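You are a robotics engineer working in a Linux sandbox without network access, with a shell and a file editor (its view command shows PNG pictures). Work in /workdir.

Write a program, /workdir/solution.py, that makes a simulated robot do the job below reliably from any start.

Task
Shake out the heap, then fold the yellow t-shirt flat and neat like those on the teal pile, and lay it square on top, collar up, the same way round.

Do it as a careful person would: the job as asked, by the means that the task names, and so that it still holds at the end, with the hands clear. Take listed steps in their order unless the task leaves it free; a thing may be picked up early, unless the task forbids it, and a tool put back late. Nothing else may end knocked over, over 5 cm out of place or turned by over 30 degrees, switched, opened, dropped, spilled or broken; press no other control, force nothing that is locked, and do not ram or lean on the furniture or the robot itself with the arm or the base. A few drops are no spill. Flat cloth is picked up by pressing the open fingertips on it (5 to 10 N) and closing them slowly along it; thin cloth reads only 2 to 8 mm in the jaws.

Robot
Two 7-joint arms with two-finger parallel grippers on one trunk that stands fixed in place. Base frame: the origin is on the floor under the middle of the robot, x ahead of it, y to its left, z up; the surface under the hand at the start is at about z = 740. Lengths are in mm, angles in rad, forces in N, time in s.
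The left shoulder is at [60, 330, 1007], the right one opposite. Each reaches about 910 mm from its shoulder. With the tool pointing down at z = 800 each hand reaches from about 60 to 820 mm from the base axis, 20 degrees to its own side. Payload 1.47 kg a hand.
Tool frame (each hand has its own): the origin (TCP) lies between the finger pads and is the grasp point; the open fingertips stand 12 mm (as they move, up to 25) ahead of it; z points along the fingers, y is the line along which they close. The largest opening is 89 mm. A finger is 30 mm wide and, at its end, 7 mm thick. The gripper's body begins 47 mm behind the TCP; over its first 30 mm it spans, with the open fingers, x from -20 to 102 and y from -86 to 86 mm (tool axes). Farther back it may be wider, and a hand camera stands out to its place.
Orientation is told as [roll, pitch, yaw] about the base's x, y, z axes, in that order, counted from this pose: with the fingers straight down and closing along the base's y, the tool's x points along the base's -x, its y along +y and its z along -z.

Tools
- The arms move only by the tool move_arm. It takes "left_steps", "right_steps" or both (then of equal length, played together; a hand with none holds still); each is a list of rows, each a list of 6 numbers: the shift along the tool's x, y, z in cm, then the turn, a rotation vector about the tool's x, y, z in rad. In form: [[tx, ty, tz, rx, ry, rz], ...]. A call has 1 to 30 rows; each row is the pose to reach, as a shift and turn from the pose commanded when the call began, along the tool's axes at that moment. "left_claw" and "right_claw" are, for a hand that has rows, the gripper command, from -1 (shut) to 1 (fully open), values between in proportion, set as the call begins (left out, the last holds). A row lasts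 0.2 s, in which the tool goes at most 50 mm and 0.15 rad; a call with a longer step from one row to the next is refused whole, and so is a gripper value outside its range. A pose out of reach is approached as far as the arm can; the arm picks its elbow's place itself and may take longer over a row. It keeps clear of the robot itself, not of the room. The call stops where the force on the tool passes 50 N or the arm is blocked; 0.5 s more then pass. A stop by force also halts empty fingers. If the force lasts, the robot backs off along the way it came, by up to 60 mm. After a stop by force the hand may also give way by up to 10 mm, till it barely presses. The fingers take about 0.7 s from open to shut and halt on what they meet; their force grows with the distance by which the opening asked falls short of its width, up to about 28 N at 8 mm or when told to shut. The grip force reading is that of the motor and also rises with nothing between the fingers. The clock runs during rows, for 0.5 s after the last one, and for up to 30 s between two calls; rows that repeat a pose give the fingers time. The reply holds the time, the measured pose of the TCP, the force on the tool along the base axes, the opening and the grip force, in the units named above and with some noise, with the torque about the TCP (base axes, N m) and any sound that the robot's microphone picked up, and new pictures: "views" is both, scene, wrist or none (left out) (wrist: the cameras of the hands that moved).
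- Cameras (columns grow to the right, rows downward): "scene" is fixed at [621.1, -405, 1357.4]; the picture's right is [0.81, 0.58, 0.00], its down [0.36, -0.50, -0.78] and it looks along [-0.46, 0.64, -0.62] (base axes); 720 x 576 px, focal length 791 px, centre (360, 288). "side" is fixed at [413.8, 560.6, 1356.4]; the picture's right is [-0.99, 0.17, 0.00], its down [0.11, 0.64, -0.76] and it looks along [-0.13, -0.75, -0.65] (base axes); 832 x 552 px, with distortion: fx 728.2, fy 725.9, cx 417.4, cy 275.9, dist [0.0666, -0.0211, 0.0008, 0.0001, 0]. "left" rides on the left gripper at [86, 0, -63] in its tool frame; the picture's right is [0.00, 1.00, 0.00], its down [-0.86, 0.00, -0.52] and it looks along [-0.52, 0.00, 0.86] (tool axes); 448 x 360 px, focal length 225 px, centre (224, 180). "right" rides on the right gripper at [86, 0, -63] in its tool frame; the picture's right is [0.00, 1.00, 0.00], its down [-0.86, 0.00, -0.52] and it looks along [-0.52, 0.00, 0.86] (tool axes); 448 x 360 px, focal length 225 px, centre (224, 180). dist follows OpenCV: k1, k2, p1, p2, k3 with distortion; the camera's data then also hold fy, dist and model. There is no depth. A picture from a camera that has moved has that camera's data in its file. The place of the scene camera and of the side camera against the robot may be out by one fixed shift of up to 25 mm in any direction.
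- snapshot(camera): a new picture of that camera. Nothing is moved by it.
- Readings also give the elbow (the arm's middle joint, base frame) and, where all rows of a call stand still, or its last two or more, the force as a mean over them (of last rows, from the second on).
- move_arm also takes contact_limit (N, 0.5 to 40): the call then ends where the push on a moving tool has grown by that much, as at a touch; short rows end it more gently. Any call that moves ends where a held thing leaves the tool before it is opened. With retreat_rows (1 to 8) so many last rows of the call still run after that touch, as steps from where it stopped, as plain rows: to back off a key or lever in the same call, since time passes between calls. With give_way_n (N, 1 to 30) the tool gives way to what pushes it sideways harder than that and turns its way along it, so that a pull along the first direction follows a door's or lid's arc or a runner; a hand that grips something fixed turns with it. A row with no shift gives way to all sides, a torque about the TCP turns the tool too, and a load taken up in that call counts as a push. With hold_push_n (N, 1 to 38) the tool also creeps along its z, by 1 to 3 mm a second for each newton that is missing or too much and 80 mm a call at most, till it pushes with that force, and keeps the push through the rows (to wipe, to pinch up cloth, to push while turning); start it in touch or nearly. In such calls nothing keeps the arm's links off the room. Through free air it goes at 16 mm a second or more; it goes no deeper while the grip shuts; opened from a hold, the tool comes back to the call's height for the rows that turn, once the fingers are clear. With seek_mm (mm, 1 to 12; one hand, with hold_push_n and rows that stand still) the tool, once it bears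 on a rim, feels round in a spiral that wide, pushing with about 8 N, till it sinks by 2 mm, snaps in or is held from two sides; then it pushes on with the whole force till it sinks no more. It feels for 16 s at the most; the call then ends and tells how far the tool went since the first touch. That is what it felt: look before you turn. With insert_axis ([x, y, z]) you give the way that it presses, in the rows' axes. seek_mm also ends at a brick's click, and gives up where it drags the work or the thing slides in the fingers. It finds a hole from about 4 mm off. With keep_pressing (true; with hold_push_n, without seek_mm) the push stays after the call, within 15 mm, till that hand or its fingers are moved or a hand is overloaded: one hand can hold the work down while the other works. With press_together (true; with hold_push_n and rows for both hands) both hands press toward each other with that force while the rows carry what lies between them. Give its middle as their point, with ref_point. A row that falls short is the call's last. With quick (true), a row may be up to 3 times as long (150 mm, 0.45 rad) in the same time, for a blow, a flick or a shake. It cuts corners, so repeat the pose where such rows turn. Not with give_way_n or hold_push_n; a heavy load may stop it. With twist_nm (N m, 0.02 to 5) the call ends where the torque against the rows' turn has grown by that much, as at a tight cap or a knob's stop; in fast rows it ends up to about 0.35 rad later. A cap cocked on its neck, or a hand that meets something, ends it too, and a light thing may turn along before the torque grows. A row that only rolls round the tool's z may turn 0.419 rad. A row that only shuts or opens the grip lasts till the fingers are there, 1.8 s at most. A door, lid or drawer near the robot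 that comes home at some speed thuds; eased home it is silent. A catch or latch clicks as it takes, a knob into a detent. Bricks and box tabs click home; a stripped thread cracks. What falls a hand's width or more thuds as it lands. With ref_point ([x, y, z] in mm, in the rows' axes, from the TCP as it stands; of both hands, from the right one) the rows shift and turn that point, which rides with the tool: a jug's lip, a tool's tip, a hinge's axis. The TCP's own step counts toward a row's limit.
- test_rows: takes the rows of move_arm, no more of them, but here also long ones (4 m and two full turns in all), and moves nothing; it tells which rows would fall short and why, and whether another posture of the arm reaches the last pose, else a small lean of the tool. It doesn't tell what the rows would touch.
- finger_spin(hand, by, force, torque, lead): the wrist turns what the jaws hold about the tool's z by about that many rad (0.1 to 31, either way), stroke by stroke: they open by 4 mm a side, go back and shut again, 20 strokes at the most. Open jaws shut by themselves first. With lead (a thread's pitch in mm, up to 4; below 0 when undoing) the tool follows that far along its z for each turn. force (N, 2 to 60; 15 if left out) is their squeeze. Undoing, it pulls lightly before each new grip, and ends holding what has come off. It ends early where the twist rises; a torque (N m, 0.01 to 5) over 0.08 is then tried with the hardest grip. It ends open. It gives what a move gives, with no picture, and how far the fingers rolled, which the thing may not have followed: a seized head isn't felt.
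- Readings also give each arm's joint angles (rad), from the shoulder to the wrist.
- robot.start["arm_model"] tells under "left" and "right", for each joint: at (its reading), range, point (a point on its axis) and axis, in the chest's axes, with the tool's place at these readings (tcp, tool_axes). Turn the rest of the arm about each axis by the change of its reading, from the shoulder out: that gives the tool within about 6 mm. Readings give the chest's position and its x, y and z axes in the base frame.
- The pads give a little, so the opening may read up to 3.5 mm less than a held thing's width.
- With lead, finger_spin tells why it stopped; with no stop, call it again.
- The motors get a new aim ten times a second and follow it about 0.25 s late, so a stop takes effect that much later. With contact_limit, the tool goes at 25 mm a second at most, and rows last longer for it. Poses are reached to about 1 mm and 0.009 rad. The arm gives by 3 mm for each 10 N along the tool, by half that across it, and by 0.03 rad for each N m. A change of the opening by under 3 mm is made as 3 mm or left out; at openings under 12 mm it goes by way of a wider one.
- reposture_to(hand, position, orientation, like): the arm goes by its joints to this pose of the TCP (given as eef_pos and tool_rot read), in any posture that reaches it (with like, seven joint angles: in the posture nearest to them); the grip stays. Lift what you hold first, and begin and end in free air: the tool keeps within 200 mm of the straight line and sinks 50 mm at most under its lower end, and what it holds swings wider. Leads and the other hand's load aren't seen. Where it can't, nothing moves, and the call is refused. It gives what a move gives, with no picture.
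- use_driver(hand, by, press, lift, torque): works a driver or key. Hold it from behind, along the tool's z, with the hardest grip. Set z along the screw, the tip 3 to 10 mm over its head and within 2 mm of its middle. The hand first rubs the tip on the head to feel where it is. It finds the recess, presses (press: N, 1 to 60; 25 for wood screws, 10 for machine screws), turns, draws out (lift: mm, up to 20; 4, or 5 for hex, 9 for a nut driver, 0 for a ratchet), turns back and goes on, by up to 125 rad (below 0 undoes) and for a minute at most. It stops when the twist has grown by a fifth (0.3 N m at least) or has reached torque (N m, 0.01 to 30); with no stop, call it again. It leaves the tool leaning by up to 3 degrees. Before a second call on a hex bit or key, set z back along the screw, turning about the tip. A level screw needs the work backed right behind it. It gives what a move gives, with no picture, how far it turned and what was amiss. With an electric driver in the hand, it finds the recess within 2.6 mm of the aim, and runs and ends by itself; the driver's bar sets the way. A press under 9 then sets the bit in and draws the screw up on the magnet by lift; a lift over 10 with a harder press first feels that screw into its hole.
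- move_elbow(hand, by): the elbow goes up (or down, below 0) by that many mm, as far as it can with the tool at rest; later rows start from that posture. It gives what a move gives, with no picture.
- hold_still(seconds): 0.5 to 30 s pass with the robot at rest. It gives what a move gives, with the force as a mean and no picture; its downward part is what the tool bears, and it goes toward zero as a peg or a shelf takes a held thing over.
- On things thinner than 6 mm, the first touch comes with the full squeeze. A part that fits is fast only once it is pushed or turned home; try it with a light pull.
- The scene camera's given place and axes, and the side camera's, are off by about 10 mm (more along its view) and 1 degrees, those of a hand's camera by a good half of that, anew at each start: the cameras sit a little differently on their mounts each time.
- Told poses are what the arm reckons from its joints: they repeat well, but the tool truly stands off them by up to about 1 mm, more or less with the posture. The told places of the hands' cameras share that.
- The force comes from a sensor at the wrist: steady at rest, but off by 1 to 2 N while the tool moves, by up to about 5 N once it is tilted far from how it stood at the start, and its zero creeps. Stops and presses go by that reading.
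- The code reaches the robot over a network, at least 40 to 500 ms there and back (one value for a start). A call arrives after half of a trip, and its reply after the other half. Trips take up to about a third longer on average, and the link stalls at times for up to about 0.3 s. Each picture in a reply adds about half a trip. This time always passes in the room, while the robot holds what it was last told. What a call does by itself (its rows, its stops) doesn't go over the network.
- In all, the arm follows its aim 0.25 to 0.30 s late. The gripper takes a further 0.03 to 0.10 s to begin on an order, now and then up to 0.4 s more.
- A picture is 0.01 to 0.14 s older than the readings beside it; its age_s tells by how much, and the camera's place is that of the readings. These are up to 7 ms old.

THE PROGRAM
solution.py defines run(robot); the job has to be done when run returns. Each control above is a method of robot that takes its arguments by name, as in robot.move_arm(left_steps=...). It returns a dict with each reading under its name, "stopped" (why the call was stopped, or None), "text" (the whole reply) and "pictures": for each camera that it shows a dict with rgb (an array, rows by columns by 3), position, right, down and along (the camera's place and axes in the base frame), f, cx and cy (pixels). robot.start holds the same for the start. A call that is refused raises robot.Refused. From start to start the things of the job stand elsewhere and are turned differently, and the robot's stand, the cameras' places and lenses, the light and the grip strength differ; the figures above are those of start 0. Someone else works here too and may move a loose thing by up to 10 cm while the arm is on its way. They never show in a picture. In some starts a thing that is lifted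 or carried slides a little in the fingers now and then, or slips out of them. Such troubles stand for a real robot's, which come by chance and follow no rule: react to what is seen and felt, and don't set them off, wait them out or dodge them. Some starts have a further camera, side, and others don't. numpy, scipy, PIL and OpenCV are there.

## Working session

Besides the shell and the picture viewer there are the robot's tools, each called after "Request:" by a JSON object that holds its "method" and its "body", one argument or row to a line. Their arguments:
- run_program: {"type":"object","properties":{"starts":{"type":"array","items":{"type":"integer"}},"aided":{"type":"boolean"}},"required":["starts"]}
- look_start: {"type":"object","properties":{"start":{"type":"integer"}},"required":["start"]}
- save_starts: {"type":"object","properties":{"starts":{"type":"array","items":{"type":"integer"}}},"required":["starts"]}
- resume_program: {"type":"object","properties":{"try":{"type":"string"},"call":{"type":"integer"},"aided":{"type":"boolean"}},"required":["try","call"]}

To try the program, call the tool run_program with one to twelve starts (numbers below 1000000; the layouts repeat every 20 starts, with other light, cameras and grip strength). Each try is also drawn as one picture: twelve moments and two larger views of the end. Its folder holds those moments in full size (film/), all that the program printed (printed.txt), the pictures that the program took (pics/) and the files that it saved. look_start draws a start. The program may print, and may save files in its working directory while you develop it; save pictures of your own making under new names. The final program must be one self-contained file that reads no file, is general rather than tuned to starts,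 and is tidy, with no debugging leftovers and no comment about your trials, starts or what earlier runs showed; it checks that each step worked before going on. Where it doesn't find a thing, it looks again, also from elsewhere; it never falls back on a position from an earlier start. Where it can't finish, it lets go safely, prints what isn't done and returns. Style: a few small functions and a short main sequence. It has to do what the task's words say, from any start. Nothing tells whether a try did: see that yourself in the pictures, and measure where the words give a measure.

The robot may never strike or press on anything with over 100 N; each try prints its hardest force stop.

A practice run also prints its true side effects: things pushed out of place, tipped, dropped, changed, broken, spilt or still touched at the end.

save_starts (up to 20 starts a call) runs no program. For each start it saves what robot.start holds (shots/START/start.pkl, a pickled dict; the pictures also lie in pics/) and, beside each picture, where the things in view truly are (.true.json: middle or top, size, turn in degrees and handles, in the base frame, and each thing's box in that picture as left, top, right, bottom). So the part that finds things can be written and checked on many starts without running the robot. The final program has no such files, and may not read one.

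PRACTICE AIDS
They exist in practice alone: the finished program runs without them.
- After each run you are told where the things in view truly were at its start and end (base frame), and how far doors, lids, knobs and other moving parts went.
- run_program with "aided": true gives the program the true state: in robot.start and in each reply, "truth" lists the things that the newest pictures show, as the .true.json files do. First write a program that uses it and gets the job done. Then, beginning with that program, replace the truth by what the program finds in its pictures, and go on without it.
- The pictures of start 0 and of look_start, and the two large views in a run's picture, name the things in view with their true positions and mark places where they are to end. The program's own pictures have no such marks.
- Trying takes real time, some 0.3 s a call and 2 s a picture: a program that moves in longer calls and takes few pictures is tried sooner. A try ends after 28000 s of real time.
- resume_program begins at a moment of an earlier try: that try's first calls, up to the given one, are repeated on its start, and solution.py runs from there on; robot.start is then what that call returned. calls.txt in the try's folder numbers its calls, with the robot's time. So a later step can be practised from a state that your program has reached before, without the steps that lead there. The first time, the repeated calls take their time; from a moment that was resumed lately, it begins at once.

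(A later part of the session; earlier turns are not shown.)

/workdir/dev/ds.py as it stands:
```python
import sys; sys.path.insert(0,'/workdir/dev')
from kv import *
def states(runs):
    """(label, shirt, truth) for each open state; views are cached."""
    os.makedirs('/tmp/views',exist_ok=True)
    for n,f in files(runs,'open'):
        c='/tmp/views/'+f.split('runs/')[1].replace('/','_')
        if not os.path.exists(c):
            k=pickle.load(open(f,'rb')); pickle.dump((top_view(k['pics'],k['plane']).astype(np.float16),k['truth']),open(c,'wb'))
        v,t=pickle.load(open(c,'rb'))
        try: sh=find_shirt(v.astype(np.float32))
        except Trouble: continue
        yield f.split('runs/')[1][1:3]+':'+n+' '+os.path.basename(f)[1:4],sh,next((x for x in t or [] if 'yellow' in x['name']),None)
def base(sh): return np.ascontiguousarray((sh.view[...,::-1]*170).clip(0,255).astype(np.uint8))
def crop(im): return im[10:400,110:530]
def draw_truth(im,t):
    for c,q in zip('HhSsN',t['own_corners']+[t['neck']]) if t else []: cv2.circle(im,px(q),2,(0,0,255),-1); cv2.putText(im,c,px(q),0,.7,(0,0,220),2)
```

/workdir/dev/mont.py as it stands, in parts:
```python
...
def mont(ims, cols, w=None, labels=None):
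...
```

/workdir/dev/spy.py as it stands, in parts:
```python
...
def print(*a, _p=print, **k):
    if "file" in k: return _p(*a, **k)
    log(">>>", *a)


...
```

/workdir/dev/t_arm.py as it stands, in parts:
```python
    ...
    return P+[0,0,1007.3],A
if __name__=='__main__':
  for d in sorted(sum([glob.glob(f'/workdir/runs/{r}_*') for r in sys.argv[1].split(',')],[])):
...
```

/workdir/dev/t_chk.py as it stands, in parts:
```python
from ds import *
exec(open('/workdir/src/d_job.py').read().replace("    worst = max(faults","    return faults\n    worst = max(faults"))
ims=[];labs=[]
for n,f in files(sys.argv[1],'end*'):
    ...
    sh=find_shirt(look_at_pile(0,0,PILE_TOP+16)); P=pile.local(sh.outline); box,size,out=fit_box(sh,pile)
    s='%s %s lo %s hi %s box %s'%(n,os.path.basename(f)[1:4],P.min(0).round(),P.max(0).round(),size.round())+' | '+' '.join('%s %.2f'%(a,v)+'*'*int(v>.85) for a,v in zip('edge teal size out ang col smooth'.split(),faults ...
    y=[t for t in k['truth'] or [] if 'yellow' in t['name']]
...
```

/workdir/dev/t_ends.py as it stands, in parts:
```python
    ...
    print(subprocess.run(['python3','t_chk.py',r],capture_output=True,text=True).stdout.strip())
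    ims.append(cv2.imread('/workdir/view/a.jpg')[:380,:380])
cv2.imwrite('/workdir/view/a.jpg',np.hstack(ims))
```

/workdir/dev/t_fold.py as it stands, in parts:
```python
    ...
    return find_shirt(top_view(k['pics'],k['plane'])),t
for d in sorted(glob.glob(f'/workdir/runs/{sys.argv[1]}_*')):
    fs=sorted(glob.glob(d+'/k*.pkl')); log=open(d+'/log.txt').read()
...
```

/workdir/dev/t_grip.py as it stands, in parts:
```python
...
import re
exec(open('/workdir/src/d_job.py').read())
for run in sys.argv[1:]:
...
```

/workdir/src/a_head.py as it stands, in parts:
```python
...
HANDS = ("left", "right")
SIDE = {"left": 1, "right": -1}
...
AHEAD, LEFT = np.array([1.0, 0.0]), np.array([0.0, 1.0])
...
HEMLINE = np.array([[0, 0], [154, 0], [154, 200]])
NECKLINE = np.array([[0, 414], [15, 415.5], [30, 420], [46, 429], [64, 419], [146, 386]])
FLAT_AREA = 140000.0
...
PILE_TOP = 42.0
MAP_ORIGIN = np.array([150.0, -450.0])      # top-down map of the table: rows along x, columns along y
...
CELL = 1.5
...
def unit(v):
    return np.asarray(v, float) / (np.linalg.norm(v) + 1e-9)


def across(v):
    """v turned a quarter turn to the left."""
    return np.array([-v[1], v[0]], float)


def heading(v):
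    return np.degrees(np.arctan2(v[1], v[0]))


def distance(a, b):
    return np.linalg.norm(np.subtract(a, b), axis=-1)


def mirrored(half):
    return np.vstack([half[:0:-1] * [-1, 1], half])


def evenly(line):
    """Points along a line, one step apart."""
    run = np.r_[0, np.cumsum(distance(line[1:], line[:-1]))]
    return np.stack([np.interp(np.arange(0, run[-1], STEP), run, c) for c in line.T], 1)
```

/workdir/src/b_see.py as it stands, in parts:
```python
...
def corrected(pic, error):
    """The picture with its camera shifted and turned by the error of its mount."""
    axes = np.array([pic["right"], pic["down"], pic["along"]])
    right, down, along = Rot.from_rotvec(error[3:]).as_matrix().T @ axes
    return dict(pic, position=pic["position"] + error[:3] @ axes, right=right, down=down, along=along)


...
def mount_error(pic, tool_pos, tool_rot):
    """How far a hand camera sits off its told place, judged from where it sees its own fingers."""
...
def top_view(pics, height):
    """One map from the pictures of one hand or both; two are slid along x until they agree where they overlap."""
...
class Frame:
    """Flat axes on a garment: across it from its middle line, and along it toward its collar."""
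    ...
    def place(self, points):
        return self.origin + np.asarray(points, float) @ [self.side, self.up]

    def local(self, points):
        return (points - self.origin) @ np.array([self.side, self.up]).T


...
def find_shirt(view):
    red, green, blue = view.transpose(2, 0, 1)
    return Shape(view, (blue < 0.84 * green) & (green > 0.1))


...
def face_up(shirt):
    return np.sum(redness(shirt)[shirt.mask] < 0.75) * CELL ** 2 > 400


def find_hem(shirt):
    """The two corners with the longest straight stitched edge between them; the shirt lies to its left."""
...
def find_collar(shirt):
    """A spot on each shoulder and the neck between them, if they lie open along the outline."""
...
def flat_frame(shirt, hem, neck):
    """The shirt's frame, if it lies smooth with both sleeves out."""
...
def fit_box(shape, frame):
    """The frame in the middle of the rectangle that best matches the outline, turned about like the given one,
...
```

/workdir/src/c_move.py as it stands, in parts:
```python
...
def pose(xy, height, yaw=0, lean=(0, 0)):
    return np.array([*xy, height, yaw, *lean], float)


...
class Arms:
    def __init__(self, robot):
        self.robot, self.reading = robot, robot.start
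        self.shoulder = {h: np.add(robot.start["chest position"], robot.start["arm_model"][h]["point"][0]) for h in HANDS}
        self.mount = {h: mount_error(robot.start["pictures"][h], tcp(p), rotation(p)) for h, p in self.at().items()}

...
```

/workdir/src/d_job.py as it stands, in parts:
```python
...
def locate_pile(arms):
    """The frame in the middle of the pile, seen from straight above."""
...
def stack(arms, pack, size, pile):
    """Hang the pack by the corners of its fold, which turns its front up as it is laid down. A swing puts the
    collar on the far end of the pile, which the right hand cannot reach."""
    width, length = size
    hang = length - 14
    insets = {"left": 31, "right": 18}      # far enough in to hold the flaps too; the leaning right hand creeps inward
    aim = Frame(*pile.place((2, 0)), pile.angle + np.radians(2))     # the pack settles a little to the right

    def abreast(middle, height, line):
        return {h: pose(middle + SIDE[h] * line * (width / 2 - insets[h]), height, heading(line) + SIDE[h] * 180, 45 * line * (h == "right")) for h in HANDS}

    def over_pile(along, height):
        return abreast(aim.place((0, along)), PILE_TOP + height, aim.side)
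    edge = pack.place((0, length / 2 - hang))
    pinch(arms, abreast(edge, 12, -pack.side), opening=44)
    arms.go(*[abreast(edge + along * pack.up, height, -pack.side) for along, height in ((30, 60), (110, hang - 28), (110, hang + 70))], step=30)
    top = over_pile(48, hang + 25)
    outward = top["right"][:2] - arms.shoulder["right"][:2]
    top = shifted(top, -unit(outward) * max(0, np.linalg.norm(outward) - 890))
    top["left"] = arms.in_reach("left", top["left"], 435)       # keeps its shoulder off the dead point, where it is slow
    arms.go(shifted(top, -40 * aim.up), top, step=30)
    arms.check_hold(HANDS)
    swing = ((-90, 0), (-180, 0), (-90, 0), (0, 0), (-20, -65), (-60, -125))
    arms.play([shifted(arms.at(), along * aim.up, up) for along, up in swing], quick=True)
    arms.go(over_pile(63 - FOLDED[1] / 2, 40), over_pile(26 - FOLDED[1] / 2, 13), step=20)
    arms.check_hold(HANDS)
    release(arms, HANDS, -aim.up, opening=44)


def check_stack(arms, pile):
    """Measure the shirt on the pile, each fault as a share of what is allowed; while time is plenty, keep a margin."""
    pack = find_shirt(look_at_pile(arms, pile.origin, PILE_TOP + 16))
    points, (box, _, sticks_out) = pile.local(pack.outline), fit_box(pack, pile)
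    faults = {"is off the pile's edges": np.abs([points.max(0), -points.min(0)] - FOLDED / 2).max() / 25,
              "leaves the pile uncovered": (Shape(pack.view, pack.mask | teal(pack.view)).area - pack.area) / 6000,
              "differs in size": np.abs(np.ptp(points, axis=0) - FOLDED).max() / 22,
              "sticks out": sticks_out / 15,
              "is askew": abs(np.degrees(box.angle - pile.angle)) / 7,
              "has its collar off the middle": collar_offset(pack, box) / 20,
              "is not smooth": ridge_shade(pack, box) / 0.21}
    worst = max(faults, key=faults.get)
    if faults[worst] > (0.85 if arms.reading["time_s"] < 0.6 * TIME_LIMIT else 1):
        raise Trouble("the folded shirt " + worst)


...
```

```bash
cd /workdir; python3 - <<'E'
s=open('src/d_job.py').read()
a='''        return {h: pose(middle + SIDE[h] * line * (width / 2 - insets[h]), height, heading(line) + SIDE[h] * 180, 45 * line * (h == "right")) for h in HANDS}
'''
b='''        return {h: pose(middle + SIDE[h] * line * (width / 2 - inset), height, heading(line) + SIDE[h] * 180, lean * line)
                for h, (inset, lean) in grips.items()}
'''
assert a in s; s=s.replace(a,b)
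a=s[s.index("    insets = {"):s.index("    aim = Frame(")]
b='''    grips = {"left": (31, 0), "right": (18, 45)}        # how far in from the side, to hold the flaps too, and the lean
'''
s=s.replace(a,b)
open('src/d_job.py','w').write(s)
E
cat src/a_head.py src/b_see.py src/c_move.py src/d_job.py > solution.py; python3 -m py_compile solution.py && python3 dev/mock.py $(for k in k074_open k084_side k093_side k104_half k107_pile k109_pile k121_end; do echo 025_start218/$k; done) | tail -12; sed -n '/^def stack/,/^def check_stack/p' solution.py; mkdir -p old/v21; cp src/* old/v21/
```

```text
66 pinch/go [453  86  21 273   0   0] [459 -42  21 -87  -2  45]
67 pinch/close_on_cloth [453  86  15 273   0   0] [459 -42  15 -87  -2  45]
68 pinch/close_on_cloth [453  86  15 273   0   0] [459 -42  15 -87  -2  45]
71 go [343  80 277 273   0   0] [350 -47 277 -87  -2  45]
76 go [476 591 274 264  12   8] [463 463 274 -96  23  59]
77  [416 596 149 264  12   8] [403 469 149 -96  23  59]
79 go [353 628  55 264   0   0] [341 500  55 -96  16  60]
80 release [353 628  55 264   0   0] [341 500  55 -96  16  60]
82 release/go [313 631 125 264   0   0] [301 504 125 -96  16  60]
87 look_at_pile/look/go [434 648 281  90   0 -31] [ 360 -430  280  -90    0    0]
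The shirt lies folded on the pile.
1.2310748100280762
def stack(arms, pack, size, pile):
    """Hang the pack by the corners of its fold, which turns its front up as it is laid down. A swing puts the
    collar on the far end of the pile, which the right hand cannot reach."""
    width, length = size
    hang = length - 14
    grips = {"left": (31, 0), "right": (18, 45)}        # how far in from the side, to hold the flaps too, and the lean
    aim = Frame(*pile.place((2, 0)), pile.angle + np.radians(2))     # the pack settles a little to the right

    def abreast(middle, height, line):
        return {h: pose(middle + SIDE[h] * line * (width / 2 - inset), height, heading(line) + SIDE[h] * 180, lean * line)
                for h, (inset, lean) in grips.items()}

    def over_pile(along, height):
        return abreast(aim.place((0, along)), PILE_TOP + height, aim.side)
    edge = pack.place((0, length / 2 - hang))
    pinch(arms, abreast(edge, 12, -pack.side), opening=44)
    arms.go(*[abreast(edge + along * pack.up, height, -pack.side) for along, height in ((30, 60), (110, hang - 28), (110, hang + 70))], step=30)
    top = over_pile(48, hang + 25)
    outward = top["right"][:2] - arms.shoulder["right"][:2]
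    top = shifted(top, -unit(outward) * max(0, np.linalg.norm(outward) - 890))
    top["left"] = arms.in_reach("left", top["left"], 435)       # keeps its shoulder off the dead point, where it is slow
    arms.go(shifted(top, -40 * aim.up), top, step=30)
    arms.check_hold(HANDS)
    swing = ((-90, 0), (-180, 0), (-90, 0), (0, 0), (-20, -65), (-60, -125))
    arms.play([shifted(arms.at(), along * aim.up, up) for along, up in swing], quick=True)
    arms.go(over_pile(63 - FOLDED[1] / 2, 40), over_pile(26 - FOLDED[1] / 2, 13), step=20)
    arms.check_hold(HANDS)
    release(arms, HANDS, -aim.up, opening=44)


def check_stack(arms, pile):
```

Request:
{"method": "run_program", "body": {
  "starts": [300,302,305,307,308,309,310,313,314,315,316,319]
}}

```text
start 300: the program ran to its end; ended at 396 s after 163 calls; force stops 0; side effects: none; picture: runs/026_start300/film.png
truly, at the start (base frame, mm): yellow t-shirt middle [417.0, 41.0, 772.0], its own corners (two of the hem, then the upper outer ends) [[496.0, 45.0, 741.0], [424.0, 36.0, 741.0], [368.0, 139.0, 741.0], [472.0, -36.0, 741.0]], the middle of its top edge [333.0, 63.0, 745.0], 20% lying open; folded teal t-shirt middle [426.0, 507.0, 771.0], turned -100.0 degrees
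truly, at the end (base frame, mm): yellow t-shirt middle [417.0, 514.0, 793.0], its own corners (two of the hem, then the upper outer ends) [[512.0, 544.0, 788.0], [486.0, 454.0, 789.0], [490.0, 549.0, 796.0], [449.0, 471.0, 798.0]], the middle of its top edge [540.0, 502.0, 782.0], 29% lying open
The shirt lies folded on the pile.

start 302: the program ran to its end; ended at 283 s after 108 calls; force stops 0; side effects: none; picture: runs/026_start302/film.png
truly, at the start (base frame, mm): yellow t-shirt middle [417.0, 41.0, 772.0], its own corners (two of the hem, then the upper outer ends) [[496.0, 46.0, 741.0], [424.0, 37.0, 741.0], [368.0, 139.0, 741.0], [472.0, -36.0, 741.0]], the middle of its top edge [333.0, 63.0, 745.0], 20% lying open
truly, at the end (base frame, mm): yellow t-shirt middle [373.0, 552.0, 794.0], its own corners (two of the hem, then the upper outer ends) [[459.0, 573.0, 786.0], [431.0, 496.0, 790.0], [431.0, 584.0, 796.0], [411.0, 503.0, 803.0]], the middle of its top edge [496.0, 521.0, 777.0], 30% lying open; folded teal t-shirt middle [379.0, 544.0, 771.0], turned -105.0 degrees; folded teal t-shirt middle [389.0, 544.0, 750.0], turned -107.0 degrees
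The shirt lies folded on the pile.

start 305: the program ran to its end; ended at 249 s after 106 calls; force stops 0; side effects: none; picture: runs/026_start305/film.png
truly, at the start (base frame, mm): yellow t-shirt middle [423.0, 59.0, 772.0], its own corners (two of the hem, then the upper outer ends) [[344.0, 55.0, 741.0], [416.0, 64.0, 741.0], [472.0, -39.0, 741.0], [368.0, 136.0, 741.0]], the middle of its top edge [507.0, 37.0, 745.0], 20% lying open; folded teal t-shirt middle [380.0, 536.0, 771.0], turned -98.0 degrees
truly, at the end (base frame, mm): yellow t-shirt middle [368.0, 542.0, 795.0], its own corners (two of the hem, then the upper outer ends) [[468.0, 589.0, 787.0], [441.0, 489.0, 794.0], [442.0, 565.0, 796.0], [393.0, 552.0, 786.0]], the middle of its top edge [482.0, 522.0, 783.0], 29% lying open
The shirt lies folded on the pile.

start 307: the program ran to its end; ended at 1184 s after 429 calls; force stops 0; side effects: none; picture: runs/026_start307/film.png
truly, at the start (base frame, mm): yellow t-shirt middle [423.0, 59.0, 772.0], its own corners (two of the hem, then the upper outer ends) [[344.0, 55.0, 741.0], [416.0, 64.0, 741.0], [472.0, -39.0, 741.0], [368.0, 136.0, 741.0]], the middle of its top edge [507.0, 37.0, 745.0], 20% lying open; folded teal t-shirt middle [401.0, 538.0, 771.0], turned -81.0 degrees; folded teal t-shirt middle [412.0, 549.0, 750.0], turned -84.0 degrees
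truly, at the end (base frame, mm): yellow t-shirt middle [391.0, 532.0, 795.0], its own corners (two of the hem, then the upper outer ends) [[461.0, 630.0, 787.0], [441.0, 497.0, 795.0], [441.0, 584.0, 792.0], [454.0, 499.0, 796.0]], the middle of its top edge [521.0, 536.0, 779.0], 29% lying open; folded teal t-shirt middle [401.0, 538.0, 771.0], turned -81.0 degrees; folded teal t-shirt middle [412.0, 549.0, 750.0], turned -84.0 degrees
Setback: the folded shirt differs in size
Setback: the folded shirt differs in size
Setback: the cloth is not in the fingers
The shirt lies folded on the pile.

start 308: the program ran to its end; ended at 1702 s after 683 calls; force stops 0; side effects: none; picture: runs/026_start308/film.png
truly, at the start (base frame, mm): yellow t-shirt middle [417.0, 41.0, 772.0], its own corners (two of the hem, then the upper outer ends) [[496.0, 45.0, 741.0], [424.0, 36.0, 741.0], [368.0, 139.0, 741.0], [472.0, -36.0, 741.0]], the middle of its top edge [333.0, 63.0, 745.0], 20% lying open; folded teal t-shirt middle [437.0, 516.0, 771.0], turned -70.0 degrees; folded teal t-shirt middle [445.0, 526.0, 750.0], turned -73.0 degrees
truly, at the end (base frame, mm): yellow t-shirt middle [425.0, 508.0, 794.0], its own corners (two of the hem, then the upper outer ends) [[429.0, 615.0, 788.0], [517.0, 479.0, 787.0], [473.0, 556.0, 793.0], [487.0, 507.0, 786.0]], the middle of its top edge [554.0, 547.0, 775.0], 32% lying open
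Setback: the folded shirt differs in size
Setback: the folded shirt is off the pile's edges
Setback: the folded shirt is not smooth
Setback: the folded shirt differs in size
Setback: the folded shirt differs in size
Not done: the shirt does not lie neatly folded on the pile.

start 309: the program ran to its end; ended at 1110 s after 425 calls; force stops 0; side effects: none; picture: runs/026_start309/film.png
truly, at the start (base frame, mm): yellow t-shirt middle [417.0, 41.0, 772.0], its own corners (two of the hem, then the upper outer ends) [[496.0, 46.0, 741.0], [424.0, 37.0, 741.0], [368.0, 139.0, 741.0], [472.0, -36.0, 741.0]], the middle of its top edge [333.0, 63.0, 745.0], 20% lying open; folded teal t-shirt middle [430.0, 517.0, 771.0], turned -65.0 degrees; folded teal t-shirt middle [438.0, 523.0, 750.0], turned -68.0 degrees
truly, at the end (base frame, mm): yellow t-shirt middle [433.0, 509.0, 794.0], its own corners (two of the hem, then the upper outer ends) [[489.0, 585.0, 786.0], [536.0, 499.0, 786.0], [475.0, 568.0, 804.0], [482.0, 554.0, 801.0]], the middle of its top edge [543.0, 548.0, 780.0], 29% lying open; folded teal t-shirt middle [430.0, 517.0, 771.0], turned -65.0 degrees; folded teal t-shirt middle [438.0, 523.0, 750.0], turned -68.0 degrees
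The shirt lies folded on the pile.

start 310: the program ran to its end; ended at 580 s after 245 calls; force stops 0; side effects: none; picture: runs/026_start310/film.png
truly, at the start (base frame, mm): yellow t-shirt middle [417.0, 41.0, 772.0], its own corners (two of the hem, then the upper outer ends) [[496.0, 45.0, 741.0], [424.0, 36.0, 741.0], [368.0, 139.0, 741.0], [472.0, -36.0, 741.0]], the middle of its top edge [333.0, 63.0, 745.0], 20% lying open
truly, at the end (base frame, mm): yellow t-shirt middle [407.0, 483.0, 794.0], its own corners (two of the hem, then the upper outer ends) [[522.0, 486.0, 791.0], [450.0, 407.0, 788.0], [469.0, 503.0, 796.0], [446.0, 422.0, 790.0]], the middle of its top edge [512.0, 441.0, 783.0], 28% lying open; folded teal t-shirt middle [427.0, 480.0, 771.0], turned -108.0 degrees; folded teal t-shirt middle [437.0, 482.0, 750.0], turned -111.0 degrees
Setback: the sides are not folded evenly
The shirt lies folded on the pile.

start 313: the program ran to its end; ended at 431 s after 164 calls; force stops 0; side effects: none; picture: runs/026_start313/film.png
truly, at the start (base frame, mm): yellow t-shirt middle [423.0, 59.0, 772.0], its own corners (two of the hem, then the upper outer ends) [[344.0, 55.0, 741.0], [416.0, 64.0, 741.0], [472.0, -39.0, 741.0], [368.0, 136.0, 741.0]], the middle of its top edge [507.0, 37.0, 745.0], 20% lying open; folded teal t-shirt middle [430.0, 481.0, 771.0], turned -70.0 degrees; folded teal t-shirt middle [438.0, 490.0, 750.0], turned -72.0 degrees
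truly, at the end (base frame, mm): yellow t-shirt middle [420.0, 477.0, 795.0], its own corners (two of the hem, then the upper outer ends) [[490.0, 550.0, 789.0], [513.0, 456.0, 789.0], [458.0, 539.0, 796.0], [488.0, 450.0, 793.0]], the middle of its top edge [532.0, 513.0, 783.0], 27% lying open; folded teal t-shirt middle [430.0, 481.0, 771.0], turned -70.0 degrees; folded teal t-shirt middle [438.0, 490.0, 750.0], turned -72.0 degrees
The shirt lies folded on the pile.

start 314: the program ran to its end; ended at 457 s after 191 calls; force stops 0; side effects: none; picture: runs/026_start314/film.png
truly, at the start (base frame, mm): yellow t-shirt middle [417.0, 41.0, 772.0], its own corners (two of the hem, then the upper outer ends) [[496.0, 46.0, 741.0], [424.0, 37.0, 741.0], [368.0, 139.0, 741.0], [472.0, -36.0, 741.0]], the middle of its top edge [333.0, 63.0, 745.0], 20% lying open; folded teal t-shirt middle [407.0, 542.0, 771.0], turned -100.0 degrees
truly, at the end (base frame, mm): yellow t-shirt middle [392.0, 548.0, 794.0], its own corners (two of the hem, then the upper outer ends) [[501.0, 578.0, 789.0], [465.0, 490.0, 789.0], [441.0, 582.0, 795.0], [450.0, 510.0, 795.0]], the middle of its top edge [505.0, 529.0, 783.0], 28% lying open; folded teal t-shirt middle [407.0, 542.0, 771.0], turned -100.0 degrees; folded teal t-shirt middle [416.0, 540.0, 750.0], turned -103.0 degrees
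The shirt lies folded on the pile.

start 315: the program ran to its end; ended at 575 s after 219 calls; force stops 0; side effects: none; picture: runs/026_start315/film.png
truly, at the start (base frame, mm): yellow t-shirt middle [417.0, 41.0, 772.0], its own corners (two of the hem, then the upper outer ends) [[496.0, 46.0, 741.0], [424.0, 37.0, 741.0], [368.0, 139.0, 741.0], [472.0, -36.0, 741.0]], the middle of its top edge [333.0, 63.0, 745.0], 20% lying open; folded teal t-shirt middle [423.0, 536.0, 771.0], turned -105.0 degrees
truly, at the end (base frame, mm): yellow t-shirt middle [408.0, 541.0, 795.0], its own corners (two of the hem, then the upper outer ends) [[523.0, 585.0, 790.0], [474.0, 488.0, 794.0], [434.0, 509.0, 800.0], [463.0, 496.0, 796.0]], the middle of its top edge [523.0, 518.0, 783.0], 28% lying open; folded teal t-shirt middle [433.0, 536.0, 750.0], turned -108.0 degrees
The shirt lies folded on the pile.

start 316: the program ran to its end; ended at 959 s after 407 calls; force stops 0; side effects: none; picture: runs/026_start316/film.png
truly, at the start (base frame, mm): yellow t-shirt middle [423.0, 59.0, 772.0], its own corners (two of the hem, then the upper outer ends) [[344.0, 55.0, 741.0], [416.0, 64.0, 741.0], [472.0, -39.0, 741.0], [368.0, 136.0, 741.0]], the middle of its top edge [507.0, 37.0, 745.0], 20% lying open; folded teal t-shirt middle [420.0, 537.0, 771.0], turned -87.0 degrees; folded teal t-shirt middle [431.0, 543.0, 750.0], turned -90.0 degrees
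truly, at the end (base frame, mm): yellow t-shirt middle [412.0, 540.0, 794.0], its own corners (two of the hem, then the upper outer ends) [[494.0, 594.0, 789.0], [506.0, 502.0, 788.0], [451.0, 578.0, 794.0], [460.0, 525.0, 789.0]], the middle of its top edge [526.0, 537.0, 783.0], 28% lying open; folded teal t-shirt middle [420.0, 537.0, 771.0], turned -87.0 degrees; folded teal t-shirt middle [431.0, 543.0, 750.0], turned -90.0 degrees
Setback: the folded shirt differs in size
Setback: the folded shirt is not smooth
The shirt lies folded on the pile.

start 319: the program ran to its end; ended at 399 s after 163 calls; force stops 0; side effects: none; picture: runs/026_start319/film.png
truly, at the start (base frame, mm): yellow t-shirt middle [417.0, 41.0, 772.0], its own corners (two of the hem, then the upper outer ends) [[496.0, 45.0, 741.0], [424.0, 36.0, 741.0], [368.0, 139.0, 741.0], [472.0, -36.0, 741.0]], the middle of its top edge [333.0, 63.0, 745.0], 20% lying open; folded teal t-shirt middle [436.0, 479.0, 771.0], turned -70.0 degrees; folded teal t-shirt middle [445.0, 488.0, 750.0], turned -72.0 degrees
truly, at the end (base frame, mm): yellow t-shirt middle [430.0, 484.0, 794.0], its own corners (two of the hem, then the upper outer ends) [[487.0, 570.0, 787.0], [521.0, 473.0, 795.0], [472.0, 540.0, 799.0], [492.0, 475.0, 800.0]], the middle of its top edge [545.0, 521.0, 779.0], 29% lying open
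The shirt lies folded on the pile.
```

```bash
cd /workdir; tail -n 20 runs/026*/printed.txt
```

```text
==> runs/026_start300/printed.txt <==
The shirt lies folded on the pile.

==> runs/026_start302/printed.txt <==
The shirt lies folded on the pile.

==> runs/026_start305/printed.txt <==
The shirt lies folded on the pile.

==> runs/026_start307/printed.txt <==
Setback: the folded shirt differs in size
Setback: the folded shirt differs in size
Setback: the cloth is not in the fingers
The shirt lies folded on the pile.

==> runs/026_start308/printed.txt <==
Setback: the folded shirt differs in size
Setback: the folded shirt is off the pile's edges
Setback: the folded shirt is not smooth
Setback: the folded shirt differs in size
Setback: the folded shirt differs in size
Not done: the shirt does not lie neatly folded on the pile.

==> runs/026_start309/printed.txt <==
The shirt lies folded on the pile.

==> runs/026_start310/printed.txt <==
Setback: the sides are not folded evenly
The shirt lies folded on the pile.

==> runs/026_start313/printed.txt <==
The shirt lies folded on the pile.

==> runs/026_start314/printed.txt <==
The shirt lies folded on the pile.

==> runs/026_start315/printed.txt <==
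The shirt lies folded on the pile.

==> runs/026_start316/printed.txt <==
Setback: the folded shirt differs in size
Setback: the folded shirt is not smooth
The shirt lies folded on the pile.

==> runs/026_start319/printed.txt <==
The shirt lies folded on the pile.
```

```bash
cd /workdir/dev; cat > t_un.py <<'E'
"""End states of unaided runs, from their saved pictures."""
from ds import *
import json
exec(open('/workdir/src/d_job.py').read().replace("    worst = max(faults","    return faults\n    worst = max(faults"))
def load(f):
    j=json.load(open(f[:-4]+'.json')); p={k:np.array(v) if isinstance(v,list) else v for k,v in j.items()}; p['rgb']=cv2.imread(f)[...,::-1].copy(); return p
def mount(d,hand):
    p=load(f'{d}/pics/000_{hand}.png')
    cam=np.array([[0,1,0],[-.857,0,-.515],[-.515,0,.857]]); R=Rot.from_matrix(np.array([p['right'],p['down'],p['along']]).T@cam)
    return mount_error(p,p['position']-R.apply([86,0,-63]),R)
def groups(d):
    fs=[f for f in sorted(glob.glob(d+'/pics/*.png')) if not os.path.basename(f).startswith('000') and ('left' in f or 'right' in f)]; out=[]
    m={h:mount(d,h) for h in HANDS}; T={int(l.split()[0]):float(l.split()[1]) for l in open(d+'/calls.txt') if l[0].isdigit()}
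    for f in fs:
        no=int(os.path.basename(f).split('_')[0]); h='left' if 'left' in f else 'right'; p=corrected(load(f),m[h])
        if h=='right': out[-1][2].append(p)
        else: out.append((no,T.get(no,0),[p]))
    return out
if __name__=='__main__':
  ims=[];labs=[]
  for d in sorted(glob.glob(f'/workdir/runs/{sys.argv[1]}_*')):
    G=groups(d); n=d.split('start')[1]
    for i,(no,t,pics) in enumerate(G):
        if len(pics)>1 or i<2 or len(G[i-1][2])>1 or len(G[i-2][2])>1 or (i+1<len(G) and len(G[i+1][2])==1): continue
        if len(sys.argv)>2 and (i==len(G)-1)!=(sys.argv[2]=='last'): continue
        look_at_pile=lambda a,m,p:top_view(G[i-1][2],p); pile=locate_pile(None)
        look_at_pile=lambda a,m,p:top_view(pics,p); faults=check_stack(None,pile)
        sh=find_shirt(look_at_pile(0,0,PILE_TOP+16)); P=pile.local(sh.outline); box,size,out=fit_box(sh,pile)
        print('%s %d t%d lo %s hi %s box %s'%(n,no,t,P.min(0).round(),P.max(0).round(),size.round())+' | '+' '.join('%s %.2f'%(a,v)+'*'*int(v>.85) for a,v in zip('edge teal size out ang col smooth'.split(),faults.values())),'pile',pile.origin.round(),round(np.degrees(pile.angle)))
        g=np.indices((300,300)).transpose(1,2,0)[...,::-1]*[-1,-1]+150
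        uv=((pile.place(g)-MAP_ORIGIN)/CELL).astype(np.float32)
        im=cv2.remap(base(sh),uv[...,1],uv[...,0],cv2.INTER_CUBIC); cv2.rectangle(im,(150-94,150-114),(150+94,150+114),(255,0,255),1); ims.append(im); labs.append('%s t%d %.2f'%(n,t,max(faults.values())))
  cv2.imwrite('/workdir/view/a.jpg',mont(ims,4,380,labs))
E
python3 t_un.py 026 rejected; cp ../view/a.jpg ../view/b.jpg; echo; python3 t_un.py 026 last
```

```text
307 152 t410 lo [ -97. -113.] hi [110. 124.] box [196. 224.] | edge 0.72 teal 0.00 size 1.04* out 0.48 ang 0.11 col 0.55 smooth 0.18 pile [403. 540.] 9
307 302 t831 lo [-109. -115.] hi [ 96. 117.] box [185. 221.] | edge 0.69 teal 0.00 size 0.95* out 0.80 ang 0.02 col 0.05 smooth 0.22 pile [403. 541.] 9
308 136 t334 lo [-102. -131.] hi [ 86. 120.] box [180. 238.] | edge 0.73 teal 0.03 size 1.14* out 0.35 ang 0.28 col 0.30 smooth 0.96* pile [439. 519.] 20
308 319 t801 lo [-121. -114.] hi [ 85. 122.] box [197. 225.] | edge 1.16* teal 0.01 size 1.03* out 0.34 ang 0.15 col 0.05 smooth 0.62 pile [439. 519.] 20
308 461 t1164 lo [-101. -126.] hi [ 85. 119.] box [179. 234.] | edge 0.50 teal 0.02 size 0.83 out 0.25 ang 0.09 col 0.25 smooth 1.03* pile [439. 519.] 20
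308 616 t1547 lo [-107. -127.] hi [ 93. 124.] box [192. 239.] | edge 0.61 teal 0.00 size 1.12* out 0.31 ang 0.01 col 0.05 smooth 0.70 pile [439. 519.] 20
316 169 t392 lo [ -96. -128.] hi [ 99. 119.] box [176. 233.] | edge 0.62 teal 0.00 size 0.98* out 0.71 ang 0.17 col 0.20 smooth 0.63 pile [422. 540.] 2
316 290 t673 lo [-111. -126.] hi [ 89. 121.] box [185. 228.] | edge 0.75 teal 0.00 size 0.96* out 0.77 ang 0.10 col 0.35 smooth 1.09* pile [421. 540.] 2

300 201 t0 lo [ -92. -119.] hi [101. 124.] box [182. 228.] | edge 0.45 teal 0.00 size 0.79 out 0.39 ang 0.22 col 0.30 smooth 0.47 pile [427. 511.] -10
302 140 t0 lo [ -88. -113.] hi [105. 119.] box [184. 225.] | edge 0.52 teal 0.00 size 0.43 out 0.37 ang 0.22 col 0.00 smooth 0.49 pile [382. 544.] -15
305 135 t0 lo [ -99. -120.] hi [103. 112.] box [188. 221.] | edge 0.45 teal 0.00 size 0.81 out 0.52 ang 0.04 col 0.25 smooth 0.22 pile [379. 539.] -8
307 485 t0 lo [-102. -120.] hi [ 96. 125.] box [181. 231.] | edge 0.47 teal 0.00 size 0.83 out 0.79 ang 0.20 col 0.85 smooth 0.75 pile [403. 541.] 9
308 742 t0 lo [-111. -124.] hi [107. 123.] box [195. 235.] | edge 0.74 teal 0.00 size 1.52* out 1.10* ang 0.24 col 0.35 smooth 1.24* pile [439. 519.] 20
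309 481 t0 lo [-116. -110.] hi [ 87. 118.] box [195. 219.] | edge 0.97* teal 0.00 size 0.88* out 0.50 ang 0.14 col 0.45 smooth 0.39 pile [431. 519.] 25
310 288 t0 lo [-104. -131.] hi [ 89. 104.] box [184. 216.] | edge 0.72 teal 0.00 size 0.41 out 0.56 ang 0.77 col 0.10 smooth 0.74 pile [427. 478.] -19
313 204 t0 lo [ -96. -119.] hi [ 91. 114.] box [172. 223.] | edge 0.25 teal 0.00 size 0.35 out 0.62 ang 0.23 col 0.35 smooth 0.38 pile [430. 482.] 20
314 231 t0 lo [ -93. -122.] hi [107. 108.] box [188. 216.] | edge 0.60 teal 0.00 size 0.74 out 0.66 ang 0.28 col 0.10 smooth 0.39 pile [406. 541.] -10
315 262 t0 lo [ -91. -122.] hi [106. 111.] box [182. 219.] | edge 0.56 teal 0.00 size 0.57 out 0.52 ang 0.13 col 0.00 smooth 0.48 pile [420. 532.] -15
316 462 t0 lo [ -94. -113.] hi [104. 116.] box [184. 216.] | edge 0.48 teal 0.00 size 0.61 out 0.63 ang 0.04 col 0.55 smooth 0.16 pile [421. 540.] 3
319 200 t0 lo [ -87. -114.] hi [102. 123.] box [181. 226.] | edge 0.42 teal 0.00 size 0.52 out 0.30 ang 0.10 col 0.65 smooth 0.27 pile [438. 481.] 20
```

View /workdir/view/a.jpg

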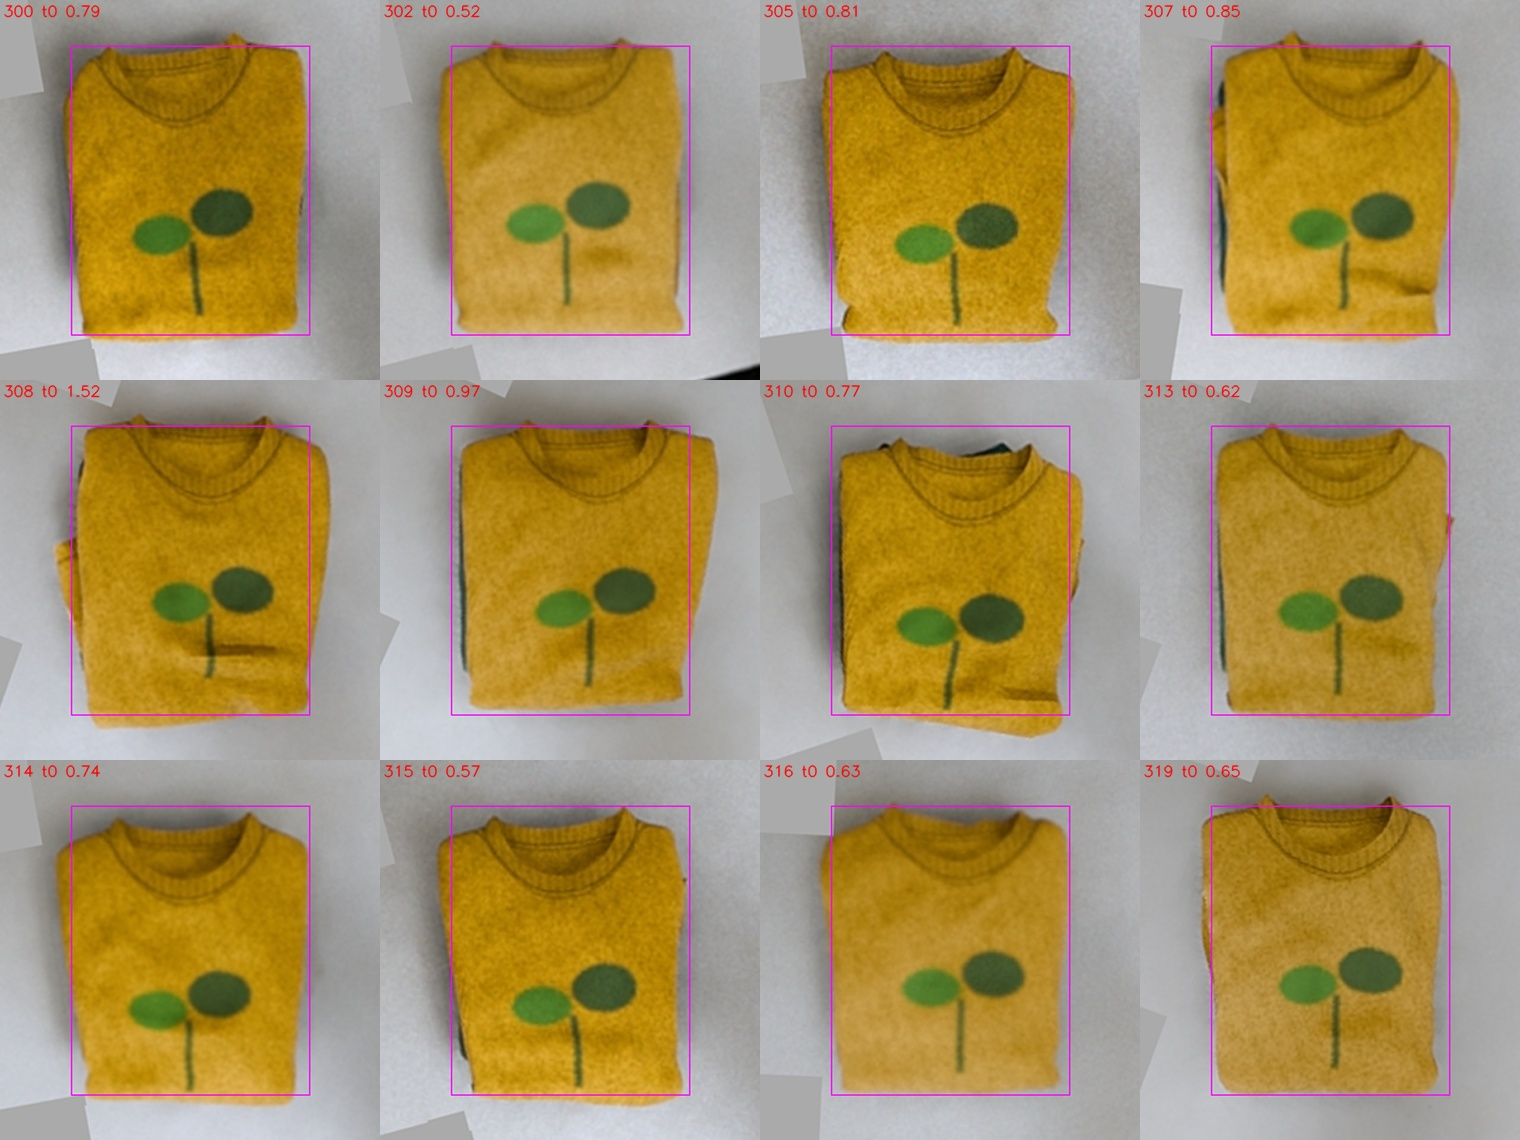

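View /workdir/view/b.jpg

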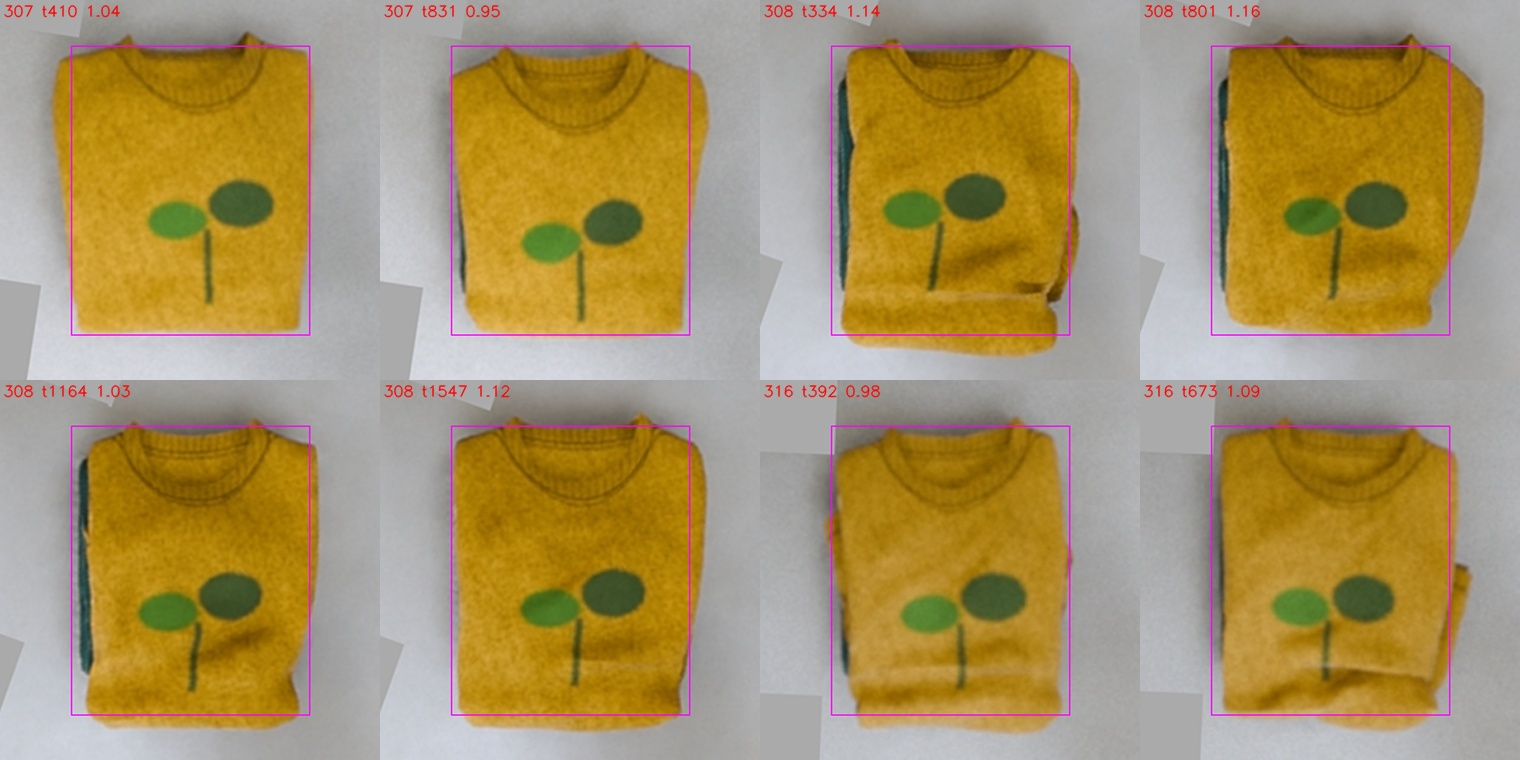

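```bash
cd /workdir/dev; cat > t_unseq.py <<'E'
from t_un import *
d=glob.glob(f'/workdir/runs/{sys.argv[1]}_start{sys.argv[2]}')[0]; ims=[];labs=[]
for no,t,pics in groups(d):
    if len(pics)<2 or pics[0]['position'][2]<1160: continue
    try: sh=find_shirt(top_view(pics,3))
    except Trouble: continue
    collar,hem=find_collar(sh),find_hem(sh); im=base(sh); why=''
    for p in collar or []: cv2.circle(im,px(p),5,(255,0,0),-1)
    for p in hem or []: cv2.circle(im,px(p),5,(0,0,255),-1)
    if collar and hem:
        neck=collar[1]; up=unit(neck-np.mean(hem,0)); F=Frame(*(neck-NECKLINE[0,1]*up),np.radians(heading(up))); P=F.local(sh.outline)
        pat=np.vstack([evenly(mirrored(h)) for h in (HEMLINE,NECKLINE)])
        why='gap %.0f sl %.0f hem %.0f up %.2f'%(distance(pat[:,None],P).min(1).max(),min(P[:,0].max(),-P[:,0].min()),distance(*hem),up[0])
    print(no,t,'%.2f'%(sh.area/FLAT_AREA),bool(collar),bool(hem),face_up(sh),why)
    ims.append(crop(im)); labs.append('t%d %.2f'%(t,sh.area/FLAT_AREA))
cv2.imwrite('/workdir/view/a.jpg',mont(ims,7,270,labs))
E
python3 t_unseq.py 026 309
```

```text
5 7.9 0.21 False False False 
22 50.0 0.30 False False True 
42 97.6 0.49 False False True 
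61 147.9 0.84 False True True 
80 202.3 1.02 True True False gap 21 sl 206 hem 319 up -0.01
97 247.7 1.02 False True False 
114 293.6 1.05 True True False gap 16 sl 197 hem 319 up 0.00
131 331.2 1.01 False True False 
147 372.6 0.81 True False False 
164 422.1 1.05 False True False 
180 466.0 1.03 True True False gap 12 sl 211 hem 318 up 0.04
196 515.1 1.05 False True False 
211 556.2 1.03 True True False gap 11 sl 209 hem 316 up 0.02
227 595.0 1.04 False True False 
240 635.5 0.40 False False False 
255 670.3 0.61 True False False 
271 717.4 0.59 True False False 
286 763.5 0.56 True False False 
301 802.6 0.58 False False False 
316 843.1 0.53 False True False 
330 879.6 0.82 True True False gap 134 sl 240 hem 243 up 0.94
344 917.8 1.01 True True False gap 8 sl 180 hem 309 up -0.02
359 956.4 0.97 True True False gap 8 sl 169 hem 306 up -1.00
372 986.7 0.97 True True False gap 10 sl 167 hem 313 up -1.00
387 1019.2 0.98 True True False gap 13 sl 187 hem 315 up -0.03
402 1054.5 1.01 True True False gap 12 sl 179 hem 310 up -1.00
417 1088.5 1.01 True True False gap 12 sl 180 hem 311 up -1.00
430 0 0.98 True True False gap 11 sl 186 hem 313 up -1.00
```

View /workdir/view/a.jpg

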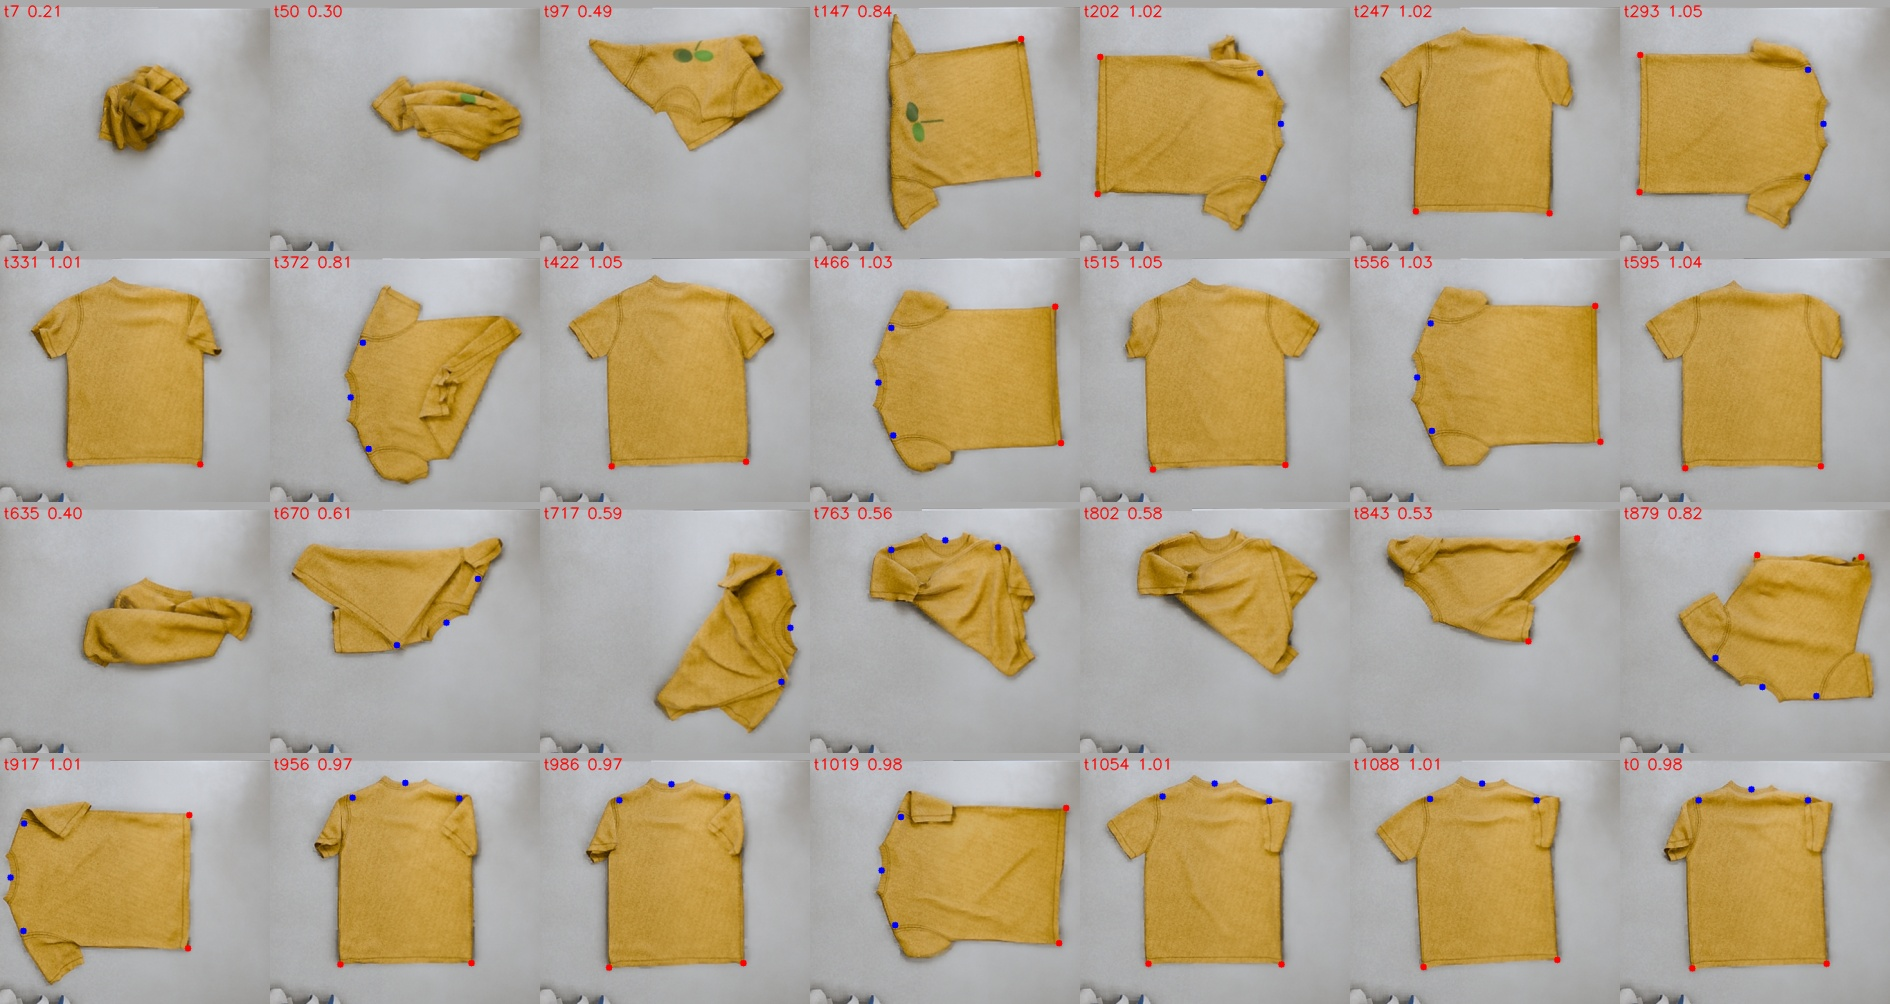

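```bash
cd /workdir/dev; cat > t_near.py <<'E'
from t_un import *
def all_states():
    for l,sh,t in states('017'): yield l,sh
    for l,sh,t in states('018'): yield l,sh
    for l,sh,t in states('025'): yield l,sh
    for d in sorted(glob.glob('/workdir/runs/026_*')):
        for no,t,pics in groups(d):
            if len(pics)<2 or pics[0]['position'][2]<1160: continue
            c='/tmp/views/%s_%d.pkl'%(os.path.basename(d),no)
            if not os.path.exists(c): pickle.dump(top_view(pics,3).astype(np.float16),open(c,'wb'))
            try: yield '26:%s %d'%(d[-3:],no),find_shirt(pickle.load(open(c,'rb')).astype(np.float32))
            except Trouble: pass
if __name__=='__main__':
  ims=[];labs=[];import collections;C=collections.Counter()
  for l,sh in all_states():
    C['all']+=1
    if sh.area<0.88*FLAT_AREA or face_up(sh): continue
    hem=find_hem(sh)
    if not hem or across(unit(hem[1]-hem[0]))@AHEAD>-0.9: continue
    collar=find_collar(sh)
    if collar and flat_frame(sh,hem,collar[1]): C['flat']+=1; continue
    why='nocollar'
    if collar:
        neck=collar[1]; up=unit(neck-np.mean(hem,0)); F=Frame(*(neck-NECKLINE[0,1]*up),np.radians(heading(up))); P=F.local(sh.outline)
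        pat=np.vstack([evenly(mirrored(h)) for h in (HEMLINE,NECKLINE)])
        why='g%.0f s%.0f h%.0f'%(distance(pat[:,None],P).min(1).max(),min(P[:,0].max(),-P[:,0].min()),distance(*hem))
    C['nocollar' if not collar else 'other']+=1
    ims.append(base(sh)[30:380,140:500]); labs.append(l+' '+why)
  print(C); cv2.imwrite('/workdir/view/a.jpg',mont(ims,6,315,labs))
E
python3 t_near.py
```

```text
Counter({'all': 548, 'flat': 63, 'other': 51, 'nocollar': 26})
```

View /workdir/view/a.jpg

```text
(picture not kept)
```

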